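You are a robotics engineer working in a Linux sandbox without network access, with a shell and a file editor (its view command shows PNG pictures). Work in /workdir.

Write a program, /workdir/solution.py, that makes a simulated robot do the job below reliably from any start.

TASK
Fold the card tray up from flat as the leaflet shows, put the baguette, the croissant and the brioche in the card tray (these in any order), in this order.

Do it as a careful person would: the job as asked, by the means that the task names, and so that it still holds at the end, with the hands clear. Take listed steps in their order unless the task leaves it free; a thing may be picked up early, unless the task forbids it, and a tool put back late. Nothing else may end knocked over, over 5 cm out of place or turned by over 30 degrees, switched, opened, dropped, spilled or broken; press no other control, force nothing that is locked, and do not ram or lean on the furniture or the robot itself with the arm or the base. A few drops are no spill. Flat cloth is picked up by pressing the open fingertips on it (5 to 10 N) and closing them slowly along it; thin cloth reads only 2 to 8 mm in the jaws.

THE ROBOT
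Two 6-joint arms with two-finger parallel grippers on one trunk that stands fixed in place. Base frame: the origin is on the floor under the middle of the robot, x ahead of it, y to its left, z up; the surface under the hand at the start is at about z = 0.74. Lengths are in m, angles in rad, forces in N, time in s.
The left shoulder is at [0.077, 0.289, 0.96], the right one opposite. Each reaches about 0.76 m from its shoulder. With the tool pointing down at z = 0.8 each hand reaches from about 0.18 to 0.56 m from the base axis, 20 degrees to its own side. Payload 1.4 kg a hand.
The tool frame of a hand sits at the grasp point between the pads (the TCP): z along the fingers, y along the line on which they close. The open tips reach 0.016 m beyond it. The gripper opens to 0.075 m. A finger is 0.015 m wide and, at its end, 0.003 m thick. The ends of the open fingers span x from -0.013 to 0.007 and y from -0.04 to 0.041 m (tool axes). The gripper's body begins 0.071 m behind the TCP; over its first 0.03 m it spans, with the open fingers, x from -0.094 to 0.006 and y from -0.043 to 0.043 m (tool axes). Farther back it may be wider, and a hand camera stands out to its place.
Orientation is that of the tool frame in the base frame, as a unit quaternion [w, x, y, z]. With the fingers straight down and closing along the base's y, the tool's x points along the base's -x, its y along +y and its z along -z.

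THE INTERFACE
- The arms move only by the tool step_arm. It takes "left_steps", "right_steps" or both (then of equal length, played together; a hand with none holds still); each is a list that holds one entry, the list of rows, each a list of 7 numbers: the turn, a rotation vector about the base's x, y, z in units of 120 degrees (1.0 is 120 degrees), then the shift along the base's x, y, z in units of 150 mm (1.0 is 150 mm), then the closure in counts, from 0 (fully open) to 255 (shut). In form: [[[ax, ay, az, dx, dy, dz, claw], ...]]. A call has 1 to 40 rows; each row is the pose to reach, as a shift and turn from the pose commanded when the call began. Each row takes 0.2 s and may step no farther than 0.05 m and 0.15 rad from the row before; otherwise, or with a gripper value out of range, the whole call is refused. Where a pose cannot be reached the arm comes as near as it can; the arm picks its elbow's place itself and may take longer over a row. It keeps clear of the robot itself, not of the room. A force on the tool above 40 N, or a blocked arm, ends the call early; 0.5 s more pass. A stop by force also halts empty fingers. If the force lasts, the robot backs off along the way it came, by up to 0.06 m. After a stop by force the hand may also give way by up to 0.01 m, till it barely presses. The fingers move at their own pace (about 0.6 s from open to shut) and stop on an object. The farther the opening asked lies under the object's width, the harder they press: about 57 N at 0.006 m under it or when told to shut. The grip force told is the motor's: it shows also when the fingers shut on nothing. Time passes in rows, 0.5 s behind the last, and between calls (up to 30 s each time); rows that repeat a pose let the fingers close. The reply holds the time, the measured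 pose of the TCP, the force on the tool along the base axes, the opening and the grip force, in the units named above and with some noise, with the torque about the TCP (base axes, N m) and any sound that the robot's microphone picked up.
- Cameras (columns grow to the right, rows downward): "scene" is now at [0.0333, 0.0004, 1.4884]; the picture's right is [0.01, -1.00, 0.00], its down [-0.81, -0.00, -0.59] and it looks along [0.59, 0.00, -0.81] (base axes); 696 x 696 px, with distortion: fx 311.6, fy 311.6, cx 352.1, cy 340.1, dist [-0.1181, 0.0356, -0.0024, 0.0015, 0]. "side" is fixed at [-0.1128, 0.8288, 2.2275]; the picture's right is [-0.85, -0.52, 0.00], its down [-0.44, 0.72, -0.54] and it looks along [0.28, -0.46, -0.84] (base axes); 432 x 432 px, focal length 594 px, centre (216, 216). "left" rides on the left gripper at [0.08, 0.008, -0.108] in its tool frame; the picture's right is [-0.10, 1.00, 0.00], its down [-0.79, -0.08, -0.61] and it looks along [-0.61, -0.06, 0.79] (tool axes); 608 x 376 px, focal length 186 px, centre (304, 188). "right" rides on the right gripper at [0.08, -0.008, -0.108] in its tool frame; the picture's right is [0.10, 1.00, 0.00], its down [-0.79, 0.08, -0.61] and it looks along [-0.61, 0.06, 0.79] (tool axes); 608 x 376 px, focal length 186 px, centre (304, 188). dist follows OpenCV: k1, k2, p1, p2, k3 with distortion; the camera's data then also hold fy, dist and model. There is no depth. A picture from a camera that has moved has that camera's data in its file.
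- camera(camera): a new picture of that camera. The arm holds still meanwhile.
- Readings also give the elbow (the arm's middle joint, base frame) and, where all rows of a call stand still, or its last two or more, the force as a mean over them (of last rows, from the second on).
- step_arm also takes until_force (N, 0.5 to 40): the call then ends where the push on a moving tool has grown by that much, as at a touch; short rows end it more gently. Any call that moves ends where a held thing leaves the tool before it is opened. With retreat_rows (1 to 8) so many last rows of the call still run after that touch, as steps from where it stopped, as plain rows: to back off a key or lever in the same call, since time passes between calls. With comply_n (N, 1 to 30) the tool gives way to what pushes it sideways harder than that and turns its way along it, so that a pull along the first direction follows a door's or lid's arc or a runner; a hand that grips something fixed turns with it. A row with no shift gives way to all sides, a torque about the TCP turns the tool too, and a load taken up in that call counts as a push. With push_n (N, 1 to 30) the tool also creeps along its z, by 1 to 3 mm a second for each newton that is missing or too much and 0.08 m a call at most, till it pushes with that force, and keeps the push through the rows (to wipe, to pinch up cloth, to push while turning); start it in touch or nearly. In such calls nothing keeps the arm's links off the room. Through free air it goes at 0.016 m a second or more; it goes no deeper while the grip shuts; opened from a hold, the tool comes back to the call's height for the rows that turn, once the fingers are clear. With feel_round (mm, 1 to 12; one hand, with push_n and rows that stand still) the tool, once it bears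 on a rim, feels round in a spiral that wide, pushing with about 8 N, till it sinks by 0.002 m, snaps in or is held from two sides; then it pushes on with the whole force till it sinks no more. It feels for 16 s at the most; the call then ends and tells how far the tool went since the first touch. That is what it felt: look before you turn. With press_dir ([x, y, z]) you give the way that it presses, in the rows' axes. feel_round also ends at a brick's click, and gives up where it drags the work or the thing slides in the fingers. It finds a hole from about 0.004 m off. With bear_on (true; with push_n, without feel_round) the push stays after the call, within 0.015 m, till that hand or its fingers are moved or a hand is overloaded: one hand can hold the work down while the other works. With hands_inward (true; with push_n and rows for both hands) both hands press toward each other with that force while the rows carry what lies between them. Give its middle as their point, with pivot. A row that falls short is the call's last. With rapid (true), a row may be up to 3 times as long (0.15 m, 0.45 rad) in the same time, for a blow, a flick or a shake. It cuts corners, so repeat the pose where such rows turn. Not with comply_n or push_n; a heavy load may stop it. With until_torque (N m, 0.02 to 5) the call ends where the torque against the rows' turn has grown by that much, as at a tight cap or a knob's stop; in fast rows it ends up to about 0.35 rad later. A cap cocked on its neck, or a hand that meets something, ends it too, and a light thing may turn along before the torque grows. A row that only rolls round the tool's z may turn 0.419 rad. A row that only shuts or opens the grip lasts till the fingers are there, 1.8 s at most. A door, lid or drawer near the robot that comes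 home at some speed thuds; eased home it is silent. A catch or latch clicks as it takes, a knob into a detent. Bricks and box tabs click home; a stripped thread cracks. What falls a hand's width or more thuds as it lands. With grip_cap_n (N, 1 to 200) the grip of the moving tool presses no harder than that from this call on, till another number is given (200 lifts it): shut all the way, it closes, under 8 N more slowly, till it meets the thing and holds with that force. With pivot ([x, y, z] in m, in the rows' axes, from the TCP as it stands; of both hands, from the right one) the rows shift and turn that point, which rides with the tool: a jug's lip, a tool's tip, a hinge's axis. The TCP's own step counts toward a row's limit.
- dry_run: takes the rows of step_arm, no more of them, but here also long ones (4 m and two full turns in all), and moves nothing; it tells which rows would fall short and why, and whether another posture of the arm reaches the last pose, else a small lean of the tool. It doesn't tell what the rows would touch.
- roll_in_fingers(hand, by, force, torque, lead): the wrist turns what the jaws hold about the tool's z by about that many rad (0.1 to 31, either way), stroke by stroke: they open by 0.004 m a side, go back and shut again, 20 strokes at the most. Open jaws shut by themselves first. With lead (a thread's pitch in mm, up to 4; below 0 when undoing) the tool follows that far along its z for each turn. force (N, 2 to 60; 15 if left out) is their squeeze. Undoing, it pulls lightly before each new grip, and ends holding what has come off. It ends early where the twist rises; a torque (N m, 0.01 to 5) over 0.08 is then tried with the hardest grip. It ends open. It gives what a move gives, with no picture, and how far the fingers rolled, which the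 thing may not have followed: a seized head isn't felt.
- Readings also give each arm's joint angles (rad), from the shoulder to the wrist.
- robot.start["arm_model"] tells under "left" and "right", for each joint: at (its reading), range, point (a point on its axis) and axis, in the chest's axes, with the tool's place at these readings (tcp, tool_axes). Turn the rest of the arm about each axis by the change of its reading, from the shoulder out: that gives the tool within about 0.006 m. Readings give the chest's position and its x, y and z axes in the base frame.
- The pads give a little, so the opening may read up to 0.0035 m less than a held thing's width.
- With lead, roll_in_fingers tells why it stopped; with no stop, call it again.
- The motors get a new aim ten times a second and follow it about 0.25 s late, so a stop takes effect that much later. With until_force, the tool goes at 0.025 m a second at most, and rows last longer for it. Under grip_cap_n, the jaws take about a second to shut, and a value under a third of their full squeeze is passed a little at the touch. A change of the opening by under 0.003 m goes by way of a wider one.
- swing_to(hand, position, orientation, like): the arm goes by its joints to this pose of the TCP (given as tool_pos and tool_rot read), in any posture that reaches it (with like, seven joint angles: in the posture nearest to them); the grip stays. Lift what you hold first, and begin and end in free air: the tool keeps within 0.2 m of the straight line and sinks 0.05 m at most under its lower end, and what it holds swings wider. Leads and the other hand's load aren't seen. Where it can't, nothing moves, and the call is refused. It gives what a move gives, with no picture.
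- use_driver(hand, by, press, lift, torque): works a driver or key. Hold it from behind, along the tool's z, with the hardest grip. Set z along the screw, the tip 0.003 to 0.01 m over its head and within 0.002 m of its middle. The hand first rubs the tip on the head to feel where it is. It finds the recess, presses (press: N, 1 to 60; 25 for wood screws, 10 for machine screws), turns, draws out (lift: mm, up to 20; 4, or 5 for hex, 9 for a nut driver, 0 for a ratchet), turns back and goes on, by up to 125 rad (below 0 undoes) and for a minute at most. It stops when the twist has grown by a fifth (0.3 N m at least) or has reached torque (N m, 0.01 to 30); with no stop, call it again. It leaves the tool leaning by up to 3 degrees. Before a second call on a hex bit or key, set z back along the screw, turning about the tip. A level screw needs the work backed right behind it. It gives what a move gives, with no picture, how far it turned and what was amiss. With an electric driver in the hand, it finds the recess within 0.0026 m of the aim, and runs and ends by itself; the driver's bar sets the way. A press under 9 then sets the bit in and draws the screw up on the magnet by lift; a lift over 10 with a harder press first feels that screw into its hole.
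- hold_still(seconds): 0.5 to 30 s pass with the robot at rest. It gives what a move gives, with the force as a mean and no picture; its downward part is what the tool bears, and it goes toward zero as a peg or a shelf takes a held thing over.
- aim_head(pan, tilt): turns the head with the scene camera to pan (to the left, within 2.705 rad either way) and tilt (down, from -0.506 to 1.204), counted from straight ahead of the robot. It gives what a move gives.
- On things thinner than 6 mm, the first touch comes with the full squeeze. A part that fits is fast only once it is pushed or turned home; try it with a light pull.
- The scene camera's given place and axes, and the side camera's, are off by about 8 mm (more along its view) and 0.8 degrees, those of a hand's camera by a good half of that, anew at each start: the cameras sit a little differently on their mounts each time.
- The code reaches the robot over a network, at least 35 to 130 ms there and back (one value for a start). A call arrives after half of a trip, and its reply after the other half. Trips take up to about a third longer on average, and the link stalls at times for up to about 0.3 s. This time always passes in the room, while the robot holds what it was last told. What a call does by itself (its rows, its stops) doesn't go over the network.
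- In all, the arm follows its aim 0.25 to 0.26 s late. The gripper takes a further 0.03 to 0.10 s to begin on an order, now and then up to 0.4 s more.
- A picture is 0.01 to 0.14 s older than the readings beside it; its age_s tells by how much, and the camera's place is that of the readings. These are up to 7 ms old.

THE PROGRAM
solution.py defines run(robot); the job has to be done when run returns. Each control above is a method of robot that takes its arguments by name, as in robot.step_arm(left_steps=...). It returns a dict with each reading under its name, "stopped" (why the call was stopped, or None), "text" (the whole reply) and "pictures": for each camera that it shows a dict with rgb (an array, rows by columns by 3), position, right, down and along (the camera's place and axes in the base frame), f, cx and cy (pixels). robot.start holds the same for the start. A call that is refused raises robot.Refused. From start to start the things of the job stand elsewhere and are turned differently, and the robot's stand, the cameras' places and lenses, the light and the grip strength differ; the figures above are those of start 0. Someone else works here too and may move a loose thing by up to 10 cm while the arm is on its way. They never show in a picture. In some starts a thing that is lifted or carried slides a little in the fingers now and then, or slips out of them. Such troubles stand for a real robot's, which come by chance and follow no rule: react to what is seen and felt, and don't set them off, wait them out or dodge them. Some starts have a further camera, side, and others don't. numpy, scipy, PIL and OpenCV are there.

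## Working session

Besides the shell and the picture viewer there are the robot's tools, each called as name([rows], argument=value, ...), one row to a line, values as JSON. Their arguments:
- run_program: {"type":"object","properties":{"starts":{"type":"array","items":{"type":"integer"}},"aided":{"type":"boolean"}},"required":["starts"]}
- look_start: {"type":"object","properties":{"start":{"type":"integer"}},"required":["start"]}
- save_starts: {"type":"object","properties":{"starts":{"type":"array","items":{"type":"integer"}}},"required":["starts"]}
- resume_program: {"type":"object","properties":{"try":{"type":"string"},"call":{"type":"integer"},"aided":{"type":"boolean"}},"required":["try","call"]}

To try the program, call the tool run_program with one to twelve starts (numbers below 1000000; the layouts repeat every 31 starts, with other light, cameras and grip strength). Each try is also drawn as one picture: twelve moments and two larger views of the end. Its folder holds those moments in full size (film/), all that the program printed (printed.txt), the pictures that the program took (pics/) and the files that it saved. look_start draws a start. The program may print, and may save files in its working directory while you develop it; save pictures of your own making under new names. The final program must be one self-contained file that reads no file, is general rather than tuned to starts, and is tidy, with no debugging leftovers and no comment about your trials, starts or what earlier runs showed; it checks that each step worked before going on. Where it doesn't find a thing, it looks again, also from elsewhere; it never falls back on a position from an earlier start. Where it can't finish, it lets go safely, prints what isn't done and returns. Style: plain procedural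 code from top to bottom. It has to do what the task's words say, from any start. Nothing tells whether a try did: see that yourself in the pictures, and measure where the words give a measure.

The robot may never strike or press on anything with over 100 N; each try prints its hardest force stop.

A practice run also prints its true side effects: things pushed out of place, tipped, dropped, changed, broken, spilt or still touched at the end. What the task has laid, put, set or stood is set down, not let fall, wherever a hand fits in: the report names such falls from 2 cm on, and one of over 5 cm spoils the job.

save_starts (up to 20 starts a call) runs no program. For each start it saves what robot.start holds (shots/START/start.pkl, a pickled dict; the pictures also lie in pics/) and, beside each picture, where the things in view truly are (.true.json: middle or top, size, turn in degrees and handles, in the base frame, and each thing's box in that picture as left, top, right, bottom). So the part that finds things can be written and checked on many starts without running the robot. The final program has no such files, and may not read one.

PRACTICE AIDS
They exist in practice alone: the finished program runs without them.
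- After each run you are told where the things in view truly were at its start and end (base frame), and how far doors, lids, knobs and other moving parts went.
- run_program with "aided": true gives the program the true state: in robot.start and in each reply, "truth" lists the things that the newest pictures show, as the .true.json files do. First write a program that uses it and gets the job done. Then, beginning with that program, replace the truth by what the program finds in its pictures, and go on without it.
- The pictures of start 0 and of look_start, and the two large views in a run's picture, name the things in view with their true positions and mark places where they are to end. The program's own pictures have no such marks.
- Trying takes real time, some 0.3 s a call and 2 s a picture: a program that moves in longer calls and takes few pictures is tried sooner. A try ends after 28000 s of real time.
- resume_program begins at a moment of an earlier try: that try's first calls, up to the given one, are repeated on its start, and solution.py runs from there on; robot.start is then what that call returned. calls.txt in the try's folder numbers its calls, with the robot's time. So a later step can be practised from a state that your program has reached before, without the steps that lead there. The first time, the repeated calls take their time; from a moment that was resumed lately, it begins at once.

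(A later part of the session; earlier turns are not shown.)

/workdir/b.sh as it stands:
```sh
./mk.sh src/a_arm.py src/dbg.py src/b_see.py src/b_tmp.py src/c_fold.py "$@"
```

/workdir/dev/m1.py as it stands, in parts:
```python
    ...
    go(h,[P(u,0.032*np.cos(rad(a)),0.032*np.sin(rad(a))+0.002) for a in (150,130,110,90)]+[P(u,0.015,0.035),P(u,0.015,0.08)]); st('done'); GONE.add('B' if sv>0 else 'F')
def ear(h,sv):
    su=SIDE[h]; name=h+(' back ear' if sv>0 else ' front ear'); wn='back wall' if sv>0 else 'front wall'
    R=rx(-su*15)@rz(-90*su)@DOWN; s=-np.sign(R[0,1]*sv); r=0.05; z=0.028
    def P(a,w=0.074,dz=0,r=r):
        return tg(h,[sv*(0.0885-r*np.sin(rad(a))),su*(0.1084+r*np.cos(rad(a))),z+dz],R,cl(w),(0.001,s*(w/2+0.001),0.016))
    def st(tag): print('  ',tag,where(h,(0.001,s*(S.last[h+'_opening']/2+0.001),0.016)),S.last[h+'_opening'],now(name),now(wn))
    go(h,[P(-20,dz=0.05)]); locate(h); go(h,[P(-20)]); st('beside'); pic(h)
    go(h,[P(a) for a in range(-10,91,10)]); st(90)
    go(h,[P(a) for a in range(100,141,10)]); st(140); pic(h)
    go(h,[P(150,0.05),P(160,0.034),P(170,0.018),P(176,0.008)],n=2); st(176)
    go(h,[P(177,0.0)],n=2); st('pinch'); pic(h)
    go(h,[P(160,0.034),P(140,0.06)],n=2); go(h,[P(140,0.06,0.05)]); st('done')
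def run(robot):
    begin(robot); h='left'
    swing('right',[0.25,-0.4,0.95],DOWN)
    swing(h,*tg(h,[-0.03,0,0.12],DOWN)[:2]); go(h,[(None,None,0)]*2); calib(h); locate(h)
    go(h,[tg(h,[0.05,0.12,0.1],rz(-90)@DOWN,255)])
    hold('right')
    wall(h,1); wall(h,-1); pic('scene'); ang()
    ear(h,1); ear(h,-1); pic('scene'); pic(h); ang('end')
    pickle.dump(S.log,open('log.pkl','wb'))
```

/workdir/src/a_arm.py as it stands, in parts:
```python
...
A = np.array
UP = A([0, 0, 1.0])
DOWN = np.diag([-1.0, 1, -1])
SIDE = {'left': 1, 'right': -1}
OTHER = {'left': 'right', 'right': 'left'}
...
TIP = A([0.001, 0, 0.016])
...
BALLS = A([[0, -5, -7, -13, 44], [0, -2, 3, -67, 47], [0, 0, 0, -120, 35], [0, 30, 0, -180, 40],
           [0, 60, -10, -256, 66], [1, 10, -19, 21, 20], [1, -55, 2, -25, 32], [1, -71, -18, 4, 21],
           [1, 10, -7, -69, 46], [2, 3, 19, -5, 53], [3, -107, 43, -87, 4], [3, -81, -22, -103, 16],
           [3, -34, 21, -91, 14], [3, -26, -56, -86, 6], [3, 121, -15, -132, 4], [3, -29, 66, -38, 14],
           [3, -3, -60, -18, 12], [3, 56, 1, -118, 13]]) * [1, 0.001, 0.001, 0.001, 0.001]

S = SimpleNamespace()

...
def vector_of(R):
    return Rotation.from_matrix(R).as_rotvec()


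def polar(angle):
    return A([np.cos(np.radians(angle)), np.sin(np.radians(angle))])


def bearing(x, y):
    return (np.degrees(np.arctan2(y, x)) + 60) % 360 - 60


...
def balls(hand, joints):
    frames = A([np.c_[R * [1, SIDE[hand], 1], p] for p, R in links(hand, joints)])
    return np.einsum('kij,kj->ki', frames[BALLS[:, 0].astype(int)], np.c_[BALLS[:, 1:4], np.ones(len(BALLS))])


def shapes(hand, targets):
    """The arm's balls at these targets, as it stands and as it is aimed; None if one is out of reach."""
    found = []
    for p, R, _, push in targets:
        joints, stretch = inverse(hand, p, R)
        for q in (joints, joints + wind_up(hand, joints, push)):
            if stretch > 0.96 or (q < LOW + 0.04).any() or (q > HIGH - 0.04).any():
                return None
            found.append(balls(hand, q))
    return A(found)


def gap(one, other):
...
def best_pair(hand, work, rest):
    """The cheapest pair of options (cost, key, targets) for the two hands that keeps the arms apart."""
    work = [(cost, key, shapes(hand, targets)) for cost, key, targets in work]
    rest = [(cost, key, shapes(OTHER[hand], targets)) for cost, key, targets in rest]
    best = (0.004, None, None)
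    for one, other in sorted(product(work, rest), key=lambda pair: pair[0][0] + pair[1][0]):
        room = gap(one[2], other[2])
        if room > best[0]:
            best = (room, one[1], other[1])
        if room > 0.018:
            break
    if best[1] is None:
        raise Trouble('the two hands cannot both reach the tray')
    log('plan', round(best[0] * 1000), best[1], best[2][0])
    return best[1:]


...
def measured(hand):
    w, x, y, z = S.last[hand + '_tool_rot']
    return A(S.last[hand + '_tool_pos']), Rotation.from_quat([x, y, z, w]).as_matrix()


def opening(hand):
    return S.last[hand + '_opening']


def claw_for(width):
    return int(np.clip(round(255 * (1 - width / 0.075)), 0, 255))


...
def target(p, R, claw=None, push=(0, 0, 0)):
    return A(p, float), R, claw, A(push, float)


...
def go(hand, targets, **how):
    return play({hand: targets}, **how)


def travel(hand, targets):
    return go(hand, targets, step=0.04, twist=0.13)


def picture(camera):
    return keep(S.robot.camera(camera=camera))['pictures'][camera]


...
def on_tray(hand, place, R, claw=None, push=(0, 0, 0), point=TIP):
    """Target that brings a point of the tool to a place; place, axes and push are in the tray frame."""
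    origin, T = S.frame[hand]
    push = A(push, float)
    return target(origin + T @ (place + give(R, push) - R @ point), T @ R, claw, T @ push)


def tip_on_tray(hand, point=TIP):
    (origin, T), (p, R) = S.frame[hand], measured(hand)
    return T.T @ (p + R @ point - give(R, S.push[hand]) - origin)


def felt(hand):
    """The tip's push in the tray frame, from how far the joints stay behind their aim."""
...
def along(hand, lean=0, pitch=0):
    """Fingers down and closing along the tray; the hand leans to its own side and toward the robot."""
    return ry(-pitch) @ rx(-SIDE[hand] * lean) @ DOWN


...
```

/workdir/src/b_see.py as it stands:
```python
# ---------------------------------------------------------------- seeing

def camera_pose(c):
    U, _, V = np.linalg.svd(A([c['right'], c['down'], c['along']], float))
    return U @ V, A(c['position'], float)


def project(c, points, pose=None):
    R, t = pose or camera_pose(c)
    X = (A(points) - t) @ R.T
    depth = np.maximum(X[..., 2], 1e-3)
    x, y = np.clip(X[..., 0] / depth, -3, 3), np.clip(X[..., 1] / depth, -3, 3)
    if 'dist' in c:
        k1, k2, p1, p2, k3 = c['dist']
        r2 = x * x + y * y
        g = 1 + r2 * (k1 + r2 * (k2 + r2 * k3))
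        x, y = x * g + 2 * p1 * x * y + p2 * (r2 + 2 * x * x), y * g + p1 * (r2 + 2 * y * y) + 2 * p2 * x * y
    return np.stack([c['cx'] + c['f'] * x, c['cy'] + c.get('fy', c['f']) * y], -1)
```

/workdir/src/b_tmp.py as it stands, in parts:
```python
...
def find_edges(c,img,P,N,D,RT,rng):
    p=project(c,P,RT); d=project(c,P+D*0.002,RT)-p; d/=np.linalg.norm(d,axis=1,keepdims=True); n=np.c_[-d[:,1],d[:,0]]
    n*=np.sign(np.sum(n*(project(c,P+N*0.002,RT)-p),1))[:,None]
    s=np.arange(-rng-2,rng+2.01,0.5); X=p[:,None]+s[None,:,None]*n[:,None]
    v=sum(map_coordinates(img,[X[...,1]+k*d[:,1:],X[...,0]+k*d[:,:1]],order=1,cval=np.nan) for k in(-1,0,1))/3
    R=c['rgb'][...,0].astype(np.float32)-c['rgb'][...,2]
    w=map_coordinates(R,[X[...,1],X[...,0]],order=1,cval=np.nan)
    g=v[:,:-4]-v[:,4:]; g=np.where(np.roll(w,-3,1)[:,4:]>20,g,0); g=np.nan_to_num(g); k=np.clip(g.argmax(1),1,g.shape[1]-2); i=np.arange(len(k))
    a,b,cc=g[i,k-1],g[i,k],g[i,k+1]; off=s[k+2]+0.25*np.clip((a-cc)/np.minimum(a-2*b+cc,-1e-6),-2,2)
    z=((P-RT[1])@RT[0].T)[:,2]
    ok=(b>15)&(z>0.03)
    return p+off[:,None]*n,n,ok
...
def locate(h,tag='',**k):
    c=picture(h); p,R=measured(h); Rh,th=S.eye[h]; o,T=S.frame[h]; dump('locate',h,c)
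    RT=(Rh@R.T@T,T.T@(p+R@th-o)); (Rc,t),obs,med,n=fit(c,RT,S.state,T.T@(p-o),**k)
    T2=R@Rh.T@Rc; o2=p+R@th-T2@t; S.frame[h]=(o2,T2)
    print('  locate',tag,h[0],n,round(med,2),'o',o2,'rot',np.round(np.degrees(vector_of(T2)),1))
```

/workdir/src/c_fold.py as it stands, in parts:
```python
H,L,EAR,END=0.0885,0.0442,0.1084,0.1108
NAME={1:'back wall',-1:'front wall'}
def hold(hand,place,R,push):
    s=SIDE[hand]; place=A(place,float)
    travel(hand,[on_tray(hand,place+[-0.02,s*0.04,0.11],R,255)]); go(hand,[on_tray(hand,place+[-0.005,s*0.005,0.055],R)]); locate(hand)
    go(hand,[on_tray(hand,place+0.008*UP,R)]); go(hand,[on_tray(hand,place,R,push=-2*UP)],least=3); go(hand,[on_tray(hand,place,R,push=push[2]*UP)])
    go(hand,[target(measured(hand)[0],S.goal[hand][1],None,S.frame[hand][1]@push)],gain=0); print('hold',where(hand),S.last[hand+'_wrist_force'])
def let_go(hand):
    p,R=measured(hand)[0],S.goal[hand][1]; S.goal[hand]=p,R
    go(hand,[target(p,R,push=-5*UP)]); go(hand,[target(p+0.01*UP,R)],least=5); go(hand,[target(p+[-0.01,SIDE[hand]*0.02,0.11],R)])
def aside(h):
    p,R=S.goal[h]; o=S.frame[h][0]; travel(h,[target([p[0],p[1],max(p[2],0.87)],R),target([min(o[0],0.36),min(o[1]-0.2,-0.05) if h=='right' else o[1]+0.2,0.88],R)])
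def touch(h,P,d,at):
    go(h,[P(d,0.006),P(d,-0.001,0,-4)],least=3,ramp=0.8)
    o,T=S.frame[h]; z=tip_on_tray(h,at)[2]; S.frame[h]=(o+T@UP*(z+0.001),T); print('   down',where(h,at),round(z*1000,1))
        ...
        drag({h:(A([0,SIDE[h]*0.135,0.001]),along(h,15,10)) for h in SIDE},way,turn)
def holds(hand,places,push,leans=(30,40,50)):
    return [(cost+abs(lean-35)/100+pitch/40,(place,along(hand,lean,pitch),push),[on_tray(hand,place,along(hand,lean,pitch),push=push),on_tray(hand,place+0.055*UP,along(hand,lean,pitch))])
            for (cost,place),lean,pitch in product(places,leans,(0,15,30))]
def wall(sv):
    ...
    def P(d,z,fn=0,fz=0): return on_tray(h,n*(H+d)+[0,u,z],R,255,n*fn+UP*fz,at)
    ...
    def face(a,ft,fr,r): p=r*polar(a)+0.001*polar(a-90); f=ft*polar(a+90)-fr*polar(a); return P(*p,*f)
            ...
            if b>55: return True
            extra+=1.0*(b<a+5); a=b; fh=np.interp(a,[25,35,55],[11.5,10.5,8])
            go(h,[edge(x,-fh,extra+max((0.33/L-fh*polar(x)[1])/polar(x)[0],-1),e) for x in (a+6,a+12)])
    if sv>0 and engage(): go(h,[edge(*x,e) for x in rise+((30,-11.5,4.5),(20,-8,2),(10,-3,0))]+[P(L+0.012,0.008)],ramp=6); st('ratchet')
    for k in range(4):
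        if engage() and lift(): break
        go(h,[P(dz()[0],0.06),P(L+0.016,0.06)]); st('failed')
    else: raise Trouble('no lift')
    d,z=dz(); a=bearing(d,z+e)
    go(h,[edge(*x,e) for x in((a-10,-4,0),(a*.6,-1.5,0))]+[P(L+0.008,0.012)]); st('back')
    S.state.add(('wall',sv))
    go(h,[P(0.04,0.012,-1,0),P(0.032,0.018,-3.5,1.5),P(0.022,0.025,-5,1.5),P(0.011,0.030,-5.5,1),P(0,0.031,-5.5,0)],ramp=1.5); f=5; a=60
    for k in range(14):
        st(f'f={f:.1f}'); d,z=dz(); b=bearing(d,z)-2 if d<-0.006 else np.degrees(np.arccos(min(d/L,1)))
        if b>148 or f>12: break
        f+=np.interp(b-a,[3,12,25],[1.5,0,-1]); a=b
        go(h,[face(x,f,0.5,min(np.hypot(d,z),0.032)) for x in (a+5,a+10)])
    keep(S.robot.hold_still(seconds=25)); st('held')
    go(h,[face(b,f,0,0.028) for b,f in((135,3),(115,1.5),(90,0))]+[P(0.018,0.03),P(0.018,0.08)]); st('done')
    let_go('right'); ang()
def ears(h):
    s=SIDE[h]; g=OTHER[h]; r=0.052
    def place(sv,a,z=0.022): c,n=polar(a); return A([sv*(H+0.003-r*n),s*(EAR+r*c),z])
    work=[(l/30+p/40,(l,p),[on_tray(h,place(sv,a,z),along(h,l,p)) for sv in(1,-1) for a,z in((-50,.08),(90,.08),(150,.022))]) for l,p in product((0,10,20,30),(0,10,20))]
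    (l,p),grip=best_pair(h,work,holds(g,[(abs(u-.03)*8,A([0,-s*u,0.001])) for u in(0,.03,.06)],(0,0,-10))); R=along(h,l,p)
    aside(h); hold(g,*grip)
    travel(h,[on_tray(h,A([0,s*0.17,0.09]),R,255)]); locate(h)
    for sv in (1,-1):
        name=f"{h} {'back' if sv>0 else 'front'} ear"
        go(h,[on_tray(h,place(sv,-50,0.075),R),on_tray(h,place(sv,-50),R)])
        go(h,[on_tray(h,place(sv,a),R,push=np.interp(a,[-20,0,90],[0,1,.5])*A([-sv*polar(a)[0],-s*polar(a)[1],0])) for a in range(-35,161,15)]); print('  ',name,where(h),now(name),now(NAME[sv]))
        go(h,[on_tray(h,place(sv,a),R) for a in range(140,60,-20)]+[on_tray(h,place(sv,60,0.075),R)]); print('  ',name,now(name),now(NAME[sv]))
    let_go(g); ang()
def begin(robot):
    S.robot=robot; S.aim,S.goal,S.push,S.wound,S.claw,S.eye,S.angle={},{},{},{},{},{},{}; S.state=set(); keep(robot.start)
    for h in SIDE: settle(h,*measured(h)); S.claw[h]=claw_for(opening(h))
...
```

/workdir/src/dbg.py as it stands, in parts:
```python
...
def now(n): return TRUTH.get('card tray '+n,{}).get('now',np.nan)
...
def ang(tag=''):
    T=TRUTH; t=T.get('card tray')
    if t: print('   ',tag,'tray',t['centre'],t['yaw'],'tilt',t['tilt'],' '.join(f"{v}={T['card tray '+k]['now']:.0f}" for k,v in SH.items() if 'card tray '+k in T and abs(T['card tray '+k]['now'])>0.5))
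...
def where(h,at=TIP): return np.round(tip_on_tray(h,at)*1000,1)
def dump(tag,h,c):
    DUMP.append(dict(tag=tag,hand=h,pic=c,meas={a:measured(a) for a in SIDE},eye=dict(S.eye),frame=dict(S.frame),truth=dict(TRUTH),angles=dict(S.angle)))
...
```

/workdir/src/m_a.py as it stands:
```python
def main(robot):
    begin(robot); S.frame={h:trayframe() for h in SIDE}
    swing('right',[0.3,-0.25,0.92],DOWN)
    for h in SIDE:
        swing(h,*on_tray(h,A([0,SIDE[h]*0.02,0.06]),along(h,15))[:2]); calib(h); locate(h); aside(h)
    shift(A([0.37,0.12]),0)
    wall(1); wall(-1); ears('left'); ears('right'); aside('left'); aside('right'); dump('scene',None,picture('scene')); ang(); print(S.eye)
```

```bash
cd /workdir; python3 - <<'E'
s=open('src/a_arm.py').read()
s=s.replace('''            found.append(balls(hand, q))
    return A(found)''','''            found.append(balls(hand, q))
        if (np.hypot(*found[-2][:, :2].T) - BALLS[:, 4]).min() < TRUNK or brushes(hand, p, R):
            return None
    return A(found)''')
s=s.replace('''S = SimpleNamespace()''','''TRUNK = 0.135

# Points on the underside of the gripper's body and on its camera, in the tool frame.
HULL = A([(x, y, z) for x in np.linspace(-0.094, 0.006, 6) for y in np.linspace(-0.043, 0.043, 5)
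          for z in (-0.071, -0.1, -0.13)] + [(x, y, -0.095) for x in (0.06, 0.09, 0.11) for y in (-0.025, 0.025)]
         + [(x * t, y * t, -0.071 * t) for x in (-0.08, -0.04, 0) for y in (-0.025, 0.025) for t in (0.55, 0.8)])

S = SimpleNamespace()''')
s=s.replace("best[1], best[2][0])","best[1], best[2][0], np.round(np.degrees(vector_of(best[2][1]@DOWN))))")
open('src/a_arm.py','w').write(s)
s=open('src/c_fold.py').read()
s=s.replace("def hold(hand,place,R,push):",'''def brushes(hand,p,R):
    origin,T=S.frame[hand]; v,u,z=((p+HULL@R.T-origin)@T).T; hit=z<0.012
    for k in (1,-1):
        if ('wall',k) in S.state: hit|=(abs(k*v-0.092)<0.02)&(abs(u)<0.2)&(z<0.055)
        if ('ears',k) in S.state: hit|=(abs(k*u-0.108)<0.018)&(abs(v)<0.1)&(z<0.055)
    return hit.any()
def hold(hand,place,R,push):''')
s=s.replace("leans=(30,40,50)","leans=(15,25,35,45)")
a=s.index("    d,z=dz(); a=bearing(d,z+e)"); b=s.index("    let_go('right'); ang()")
s=s[:a]+'''    go(h,[edge(*x,e) for x in((75,-6.5,0),(88,-6,-1))]); st('stand')
    d,z=dz(); S.goal[h]=measured(h)[0],S.goal[h][1]
    go(h,[P(d+0.008,z,-2.5,0),P(0.03,0.05),P(0.03,0.065),P(0.05,0.06),P(0.05,0.018)]); st('back')
    S.state.add(('wall',sv))
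    go(h,[P(0.03,0.018),P(0.02,0.022,-1.5),P(0.01,0.027,-3),P(0,0.031,-4.3)],ramp=1.5); st('90')
    go(h,[face(a,4.2,0,0.033) for a in (105,115,125,135)]); st('135')
    go(h,[face(150,13.5,1,0.033)],ramp=2); st('150')
    go(h,[face(b,f,0,0.03) for b,f in((140,4),(130,2.5),(115,1.5),(90,0))]+[P(0.018,0.03),P(0.018,0.08)]); st('done')
'''+s[b:]
a=s.index("def ears(h):"); b=s.index("def begin(robot)")
s=s[:a]+'''def ear(h,sv):
    s=SIDE[h]; g=OTHER[h]; r=0.052; name=f"{h} {'back' if sv>0 else 'front'} ear"
    def place(a,z=0.022): c,n=polar(a); return A([sv*(H+0.003-r*n),s*(EAR+r*c),z])
    work=[(l/30+p/40,(l,p),[on_tray(h,place(a,z),along(h,l,p)) for a,z in((-75,.08),(-75,.022),(0,.022),(90,.08),(150,.022))]) for l,p in product((0,10,20,30),(0,10,20,30))]
    (l,p),grip=best_pair(h,work,holds(g,[(abs(u-.03)*8,A([0,-s*u,0.001])) for u in(0,.03,.06)],(0,0,-8))); R=along(h,l,p)
    aside(h); hold(g,*grip)
    travel(h,[on_tray(h,A([sv*0.04,s*0.17,0.09]),R,255)]); locate(h)
    go(h,[on_tray(h,place(-75,0.075),R),on_tray(h,place(-75),R)])
    go(h,[on_tray(h,place(a),R,push=np.interp(a,[-20,0,90],[0,1,.5])*A([-sv*polar(a)[0],-s*polar(a)[1],0])) for a in range(-65,161,15)]); print('  ',name,where(h),now(name),now(NAME[sv]))
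    go(h,[on_tray(h,place(a),R) for a in range(140,60,-20)]+[on_tray(h,place(60,0.075),R)]); print('  ',name,now(name),now(NAME[sv]))
    let_go(g); ang()
FLAP=0.0918
def flap(h):
    s=SIDE[h]; g=OTHER[h]; n=A([0,s,0.])
    def pose(d,z,fn=0,fz=0,w=0,lean=0,pitch=None):
        return on_tray(h,n*(END+d)+[v,0,z],along(h,lean,p if pitch is None else pitch),claw_for(w),n*fn+UP*fz,TIP+[0,-s*(w/2+0.0025),0])
    v=0.005
    work=[(k/40,k,[pose(*x,pitch=k) for x in((0.1,0.05),(0,0.078,-7.5,0,0,10),(-0.033,0.05,0,-5,0.055,15),(-0.009,0.013,0,0,0.005,0))]) for k in(0,10,20,30)]
    p,grip=best_pair(h,work,holds(g,[(abs(u-.02)*8,A([0,-s*u,0.001])) for u in(0,.02,.04,.06)],(0,s*3,-17)))
    def dz(w=0): q=tip_on_tray(h,TIP+[0,-s*(w/2+0.0025),0]); return s*q[1]-END,q[2]
    def st(tag): F=felt(h); print('  ',tag,np.round(A(dz(opening(h)))*1000,1),A([s*F[1],F[2]]).round(1),opening(h),[now(h+' '+k) for k in('outer wall','wall top','inner wall','front ear','back ear')],now('front wall'),now('back wall'))
    aside(h); hold(g,*grip)
    travel(h,[pose(0.1,0.1),pose(0.1,0.05)]); locate(h); touch(h,pose,FLAP+0.012,TIP)
    go(h,[pose(FLAP+0.016,0.006)],least=3); go(h,[pose(FLAP+0.01,0.002),pose(FLAP+0.005,0,-.5,-.5),pose(FLAP,0,-3,-1)],ramp=0.6,least=2); go(h,[pose(FLAP,0,-6,-1)],ramp=1.2); st('push')
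    def edge(a,fn,fz,e=0.001): return pose(*(FLAP*polar(a)-[0,e]),fn,fz)
    go(h,[edge(*x) for x in((1,-6.5,0),(4,-7,1),(10,-7,2),(18,-7,1.5),(27,-6,1),(37,-5,0),(50,-4,-0.5,0.004),(63,-3,-1,0.008),(75,-2.5,-1,0.012))]); st('75')
    go(h,[edge(88,-2,-1,0.014)]); st('88'); dump('flap',h,picture(h))
    def over(a,f,w,lean,r=0.033,x=-0.001): t=polar(a+90); return pose(*([x,0.044]+r*polar(a)+0.001*polar(a-90)),*(f*t),w,lean)
    for x in ((95,3,0,5),(105,7,0,8),(125,6,0,10),(145,5,0.03,13),(170,4,0.055,15)): go(h,[over(*x)],least=3); st(x[0])
    dump('flap',h,picture(h)); picture('scene')
    for x in ((185,6,0.05,15),(200,7,0.045,13)): go(h,[over(*x)],least=3); st(x[0])
    dump('flap',h,picture(h))
    for d,z,w,lean in ((-0.033,0.027,0.033,10),(-0.028,0.021,0.027,7),(-0.02,0.016,0.018,4),(-0.013,0.014,0.011,1)):
        go(h,[pose(d,z,0,-4 if w>0.02 else -2,w,lean)],least=3); st(w)
    q=pose(-0.0085,0.013,0,0,0.007,0); go(h,[(q[0],q[1],255,q[3])],least=4); st('shut'); dump('flap',h,picture(h))
    go(h,[(q[0],q[1],claw_for(0.025),q[3])],least=3); st('open')
    go(h,[target(q[0]+0.07*UP,q[1])]); st('up'); let_go(g); S.state.add(('flap',s)); ang()
'''+s[b:]
open('src/c_fold.py','w').write(s)
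s=open('src/m_a.py').read()
s=s.replace("ears('left'); ears('right'); ","ear('left',1); ear('left',-1); S.state.add(('ears',1)); ear('right',1); ear('right',-1); S.state.add(('ears',-1)); picture('scene'); flap('right'); ")
s=s.replace("; print(S.eye)","")
open('src/m_a.py','w').write(s)
s=open('src/b_tmp.py').read()
s=s.replace("d/=np.linalg.norm(d,axis=1,keepdims=True)","d/=np.linalg.norm(d,axis=1,keepdims=True)+1e-9")
s=s.replace("print('  locate',tag,h[0],n,round(med,2),'o',o2,'rot',np.round(np.degrees(vector_of(T2)),1))","if n<25 or np.linalg.norm(o2-o)>0.012: print('  locate',tag,h[0],n,round(med,2),'o',o2,'rot',np.round(np.degrees(vector_of(T2)),1))")
open('src/b_tmp.py','w').write(s)
E
./b.sh src/m_a.py
```

```text
(no output)
```

run_program(starts=[1], aided=true)

```text
start 1: the program ran to its end; ended at 192 s after 143 calls; force stops 0; side effects: none; picture: runs/040_start1/film.png
truly, at the start (base frame, m): card tray middle [0.413, 0.098, 0.741], turned -84.0 degrees; baguette middle [0.496, -0.276, 0.77], turned -59.0 degrees; card tray inside top [0.417, 0.098, 0.742], turned -84.0 degrees; croissant middle [0.587, -0.426, 0.771], turned -59.0 degrees; brioche middle [0.515, -0.365, 0.78], turned -59.0 degrees; card tray front wall middle [0.303, 0.086, 0.741], turned to 0.0 degrees (shut 90.0, open 0.0); card tray right front ear middle [0.32, -0.061, 0.741], turned to 0.0 degrees (shut 90.0, open 0.0); card tray right outer wall middle [0.427, -0.035, 0.741], turned to 0.0 degrees (shut 90.0, open 0.0); card tray right wall top middle [0.43, -0.059, 0.741], turned to 0.0 degrees (shut 90.0, open 0.0); card tray right inner wall middle [0.432, -0.083, 0.741], turned to 0.0 degrees (shut 90.0, open 0.0); card tray left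 front ear middle [0.289, 0.233, 0.741], turned to 0.0 degrees (shut 90.0, open 0.0); card tray left outer wall middle [0.4, 0.23, 0.741], turned to 0.0 degrees (shut 90.0, open 0.0); card tray left wall top middle [0.397, 0.254, 0.741], turned to 0.0 degrees (shut 90.0, open 0.0); card tray back wall middle [0.523, 0.109, 0.741], turned to 0.0 degrees (shut 90.0, open 0.0); card tray right back ear middle [0.537, -0.038, 0.741], turned to 0.0 degrees (shut 90.0, open 0.0); card tray left inner wall middle [0.394, 0.278, 0.741], turned to 0.0 degrees (shut 90.0, open 0.0)
truly, at the end (base frame, m): card tray middle [0.374, 0.116, 0.741], turned -100.0 degrees; baguette middle [0.496, -0.276, 0.77], turned -59.0 degrees; card tray inside top [0.377, 0.115, 0.742], turned -100.0 degrees; croissant middle [0.587, -0.426, 0.771], turned -59.0 degrees; brioche middle [0.515, -0.365, 0.78], turned -59.0 degrees; card tray right back ear middle [0.424, -0.004, 0.782], turned to 88.7 degrees (shut 90.0, open 0.0); card tray right outer wall middle [0.351, -0.015, 0.741], turned to 0.3 degrees (shut 90.0, open 0.0); card tray right wall top middle [0.347, -0.039, 0.741], turned to 0.3 degrees (shut 90.0, open 0.0); card tray right inner wall middle [0.343, -0.063, 0.742], turned to -0.0 degrees (shut 90.0, open 0.0); card tray left outer wall middle [0.396, 0.247, 0.741], turned to 0.2 degrees (shut 90.0, open 0.0); card tray back wall middle [0.474, 0.099, 0.758], turned to 52.0 degrees (shut 90.0, open 0.0); card tray front wall middle [0.267, 0.134, 0.752], turned to 29.6 degrees (shut 90.0, open 0.0); card tray left wall top middle [0.4, 0.271, 0.741], turned to 0.3 degrees (shut 90.0, open 0.0); card tray left front ear middle [0.293, 0.28, 0.751], turned to -0.2 degrees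 (shut 90.0, open 0.0); card tray right front ear middle [0.244, -0.012, 0.751], turned to 0.2 degrees (shut 90.0, open 0.0); card tray left inner wall middle [0.404, 0.295, 0.741], turned to -0.0 degrees (shut 90.0, open 0.0)
truly, parts that move: card tray front wall turns from 90 (shut) to 0 (open) degrees: 0 at the start, 0 to 69.1 on the way, 29.6 at the end; card tray right front ear turns from 90 (shut) to 0 (open) degrees: 0 at the start, 0 to 0.2 on the way, 0.2 at the end; card tray right outer wall turns from 90 (shut) to 0 (open) degrees: 0 at the start, 0 to 1 on the way, 0.3 at the end; card tray right wall top turns from 90 (shut) to 0 (open) degrees: 0 at the start, 0 to 0.4 on the way, 0.3 at the end; card tray right inner wall turns from 90 (shut) to 0 (open) degrees: 0 at the start, 0 to 0 on the way, -0 at the end; card tray left front ear turns from 90 (shut) to 0 (open) degrees: 0 at the start, -0.2 to 0 on the way, -0.2 at the end; card tray left outer wall turns from 90 (shut) to 0 (open) degrees: 0 at the start, 0 to 0.3 on the way, 0.2 at the end; card tray left wall top turns from 90 (shut) to 0 (open) degrees: 0 at the start, 0 to 0.3 on the way, 0.3 at the end
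calib right [-0.0016  0.0016  0.0019]
shift [-0.0435  0.0233  0.    ] -6.366900009374861
     tray [0.413, 0.098, 0.741] -84.0 tilt 0 
shift [-0.01    0.0049  0.    ] -1.360526516575258
     tray [0.375, 0.117, 0.741] -89.0 tilt 0 
shift [-0.0057  0.0022  0.    ] -0.6846221680435672
     tray [0.37, 0.119, 0.741] -89.0 tilt 0 
plan 21 (20, 0.04) [-0.04  -0.02   0.001] [35.  0.  0.]
hold [-39.1 -23.    1. ] [-2.2, -0.5, 19.6]
   down [142.6  44.8  -1. ] 0.7
   push [43.3 -0.9] [-6.4  2.3] 0.1
   ratchet [51.6 12.5] [ 0.4 -1.4] 4.8
   push [44.1 -0.6] [-6.3  1.9] 4.8
   up [36.8 19.6] [-11.7   5.2] 34.0
   up [29.7 27.1] [-11.7   4. ] 47.1
   up [22.8 32.6] [-8.8  1.8] 58.6
   stand [-15.6  34.6] [-3.2  0.9] 113.6
   back [46.5 18.9] [ 1.  -1.8] 59.6
   90 [-4.  21.7] [-3.9  3.4] 100.4
   135 [-18.7  18. ] [-3.8  0.6] 131.9
   150 [-24.5  13.7] [-7.1 -6.2] 145.5
   done [19.7 77. ] [-1.1  3.5] 76.6
     tray [0.369, 0.117, 0.741] -89.0 tilt 0 B=76 RBe=-5 LBe=-5
plan 20 (20, 0.07) [ 0.01  -0.04   0.001] [25.  0.  0.]
hold [  3.2 -44.5  -1. ] [5.5, -1.6, 20.4]
  locate  l 43 0.16 o [0.3643 0.1254 0.7322] rot [1.  2.7 1.9]
   push [40.5 -7. ] [-4.9 -1.1] 0.0
   up [26.5 17.8] [-9.8 -0.6] 31.2
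   up [19.2 28.5] [-7.3 -2. ] 47.8
   stand [ 5.7 37.9] [-6.1 -3.9] 69.1
   back [57.6 15.6] [-0.9 -5.8] 32.5
   90 [16.1 31. ] [-6.4 -2.8] 51.9
   135 [24.4 19. ] [-9.8 -5.6] 30.4
   150 [22.   4.6] [-10.5  -8.6] 7.6
   done [10.4 82.3] [1.1 2.4] 29.9
     tray [0.38, 0.116, 0.741] -96.0 tilt 0 F=30 B=76 RBe=-5 LBe=-5 Ro=1
plan 31 (0, 0) [ 0.    -0.03   0.001] [25.  0.  0.]
hold [ -2.9 -33.3   0.1] [3.2, 2.7, 9.0]
  locate  l 10 0.49 o [0.3491 0.1189 0.7407] rot [-0.4  3.6 -2.6]
   left back ear [79.  56.9 25.3] -1.7 38.8
   left back ear -1.7 38.9
     tray [0.379, 0.115, 0.741] -96.0 tilt 0 F=30 B=39 RBe=-2 LBe=-2 Ro=1
plan 41 (0, 0) [ 0.    -0.06   0.001] [25.  0.  0.]
hold [ -3.3 -60.7   0.8] [1.5, 0.0, 8.7]
   left front ear [-79.1  59.5  20.3] -0.2 29.7
   left front ear -0.2 29.7
     tray [0.379, 0.115, 0.741] -96.0 tilt 0 F=30 B=39 RBe=-2 LBe=-2 Ro=1
plan 28 (0, 20) [0.    0.03  0.001] [-25.   0.   0.]
  locate  l 112 0.32 o [0.3751 0.1151 0.7397] rot [ 0.1  2.8 -4.2]
hold [-1.  31.7  2.6] [0.0, 0.3, 7.5]
  locate  r 18 0.09 o [0.3855 0.1091 0.7314] rot [-3.5  0.2 -7.6]
   right back ear [ 75.4 -56.8  26.6] 170.7 52.0
   right back ear 88.8 52.0
     tray [0.374, 0.116, 0.741] -100.0 tilt 0 F=30 B=52 RBe=89 LBe=-3
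TROUBLE the two hands cannot both reach the tray
```

```bash
cd /workdir; ls runs/040_start1/film; grep -n . runs/040_start1/calls.txt | sed -n '66,92p' | awk '{printf "%s %s %s| ", $1,$2,$4}'; python3 - <<'E'
import pickle,cv2,numpy as np
D=pickle.load(open('runs/040_start1/dump.pkl','rb')); print([(i,d['hand'][0]) for i,d in enumerate(D)])
ims=[D[i]['pic']['rgb'][...,::-1] for i in (12,13)]
cv2.imwrite('v/a.png',np.hstack(ims))
E
```

```text
00_0s.png
01_16s.png
02_28s.png
03_44s.png
04_65s.png
05_76s.png
06_92s.png
07_105s.png
08_127s.png
09_151s.png
10_172s.png
11_192s.png
66:66 77.2 step_arm| 67:67 78.8 step_arm| 68:68 81.5 step_arm| 69:69 83.1 step_arm| 70:70 84.9 step_arm| 71:71 86.7 step_arm| 72:72 88.7 step_arm| 73:73 89.6 step_arm| 74:74 91.0 step_arm| 75:75 91.1 camera| 76:76 92.4 step_arm| 77:77 93.8 step_arm| 78:78 95.5 step_arm| 79:79 96.5 step_arm| 80:80 98.5 step_arm| 81:81 98.6 camera| 82:82 100.0 step_arm| 83:83 102.4 step_arm| 84:84 103.6 step_arm| 85:85 105.4 step_arm| 86:86 106.6 step_arm| 87:87 107.6 step_arm| 88:88 110.2 step_arm| 89:89 111.6 step_arm| 90:90 113.0 step_arm| 91:91 114.6 step_arm| 92:92 117.4 step_arm| [(0, 'l'), (1, 'r'), (2, 'l'), (3, 'r'), (4, 'l'), (5, 'r'), (6, 'l'), (7, 'r'), (8, 'l'), (9, 'r'), (10, 'r'), (11, 'l'), (12, 'r'), (13, 'l'), (14, 'r'), (15, 'l'), (16, 'r'), (17, 'l'), (18, 'l'), (19, 'r')]
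```

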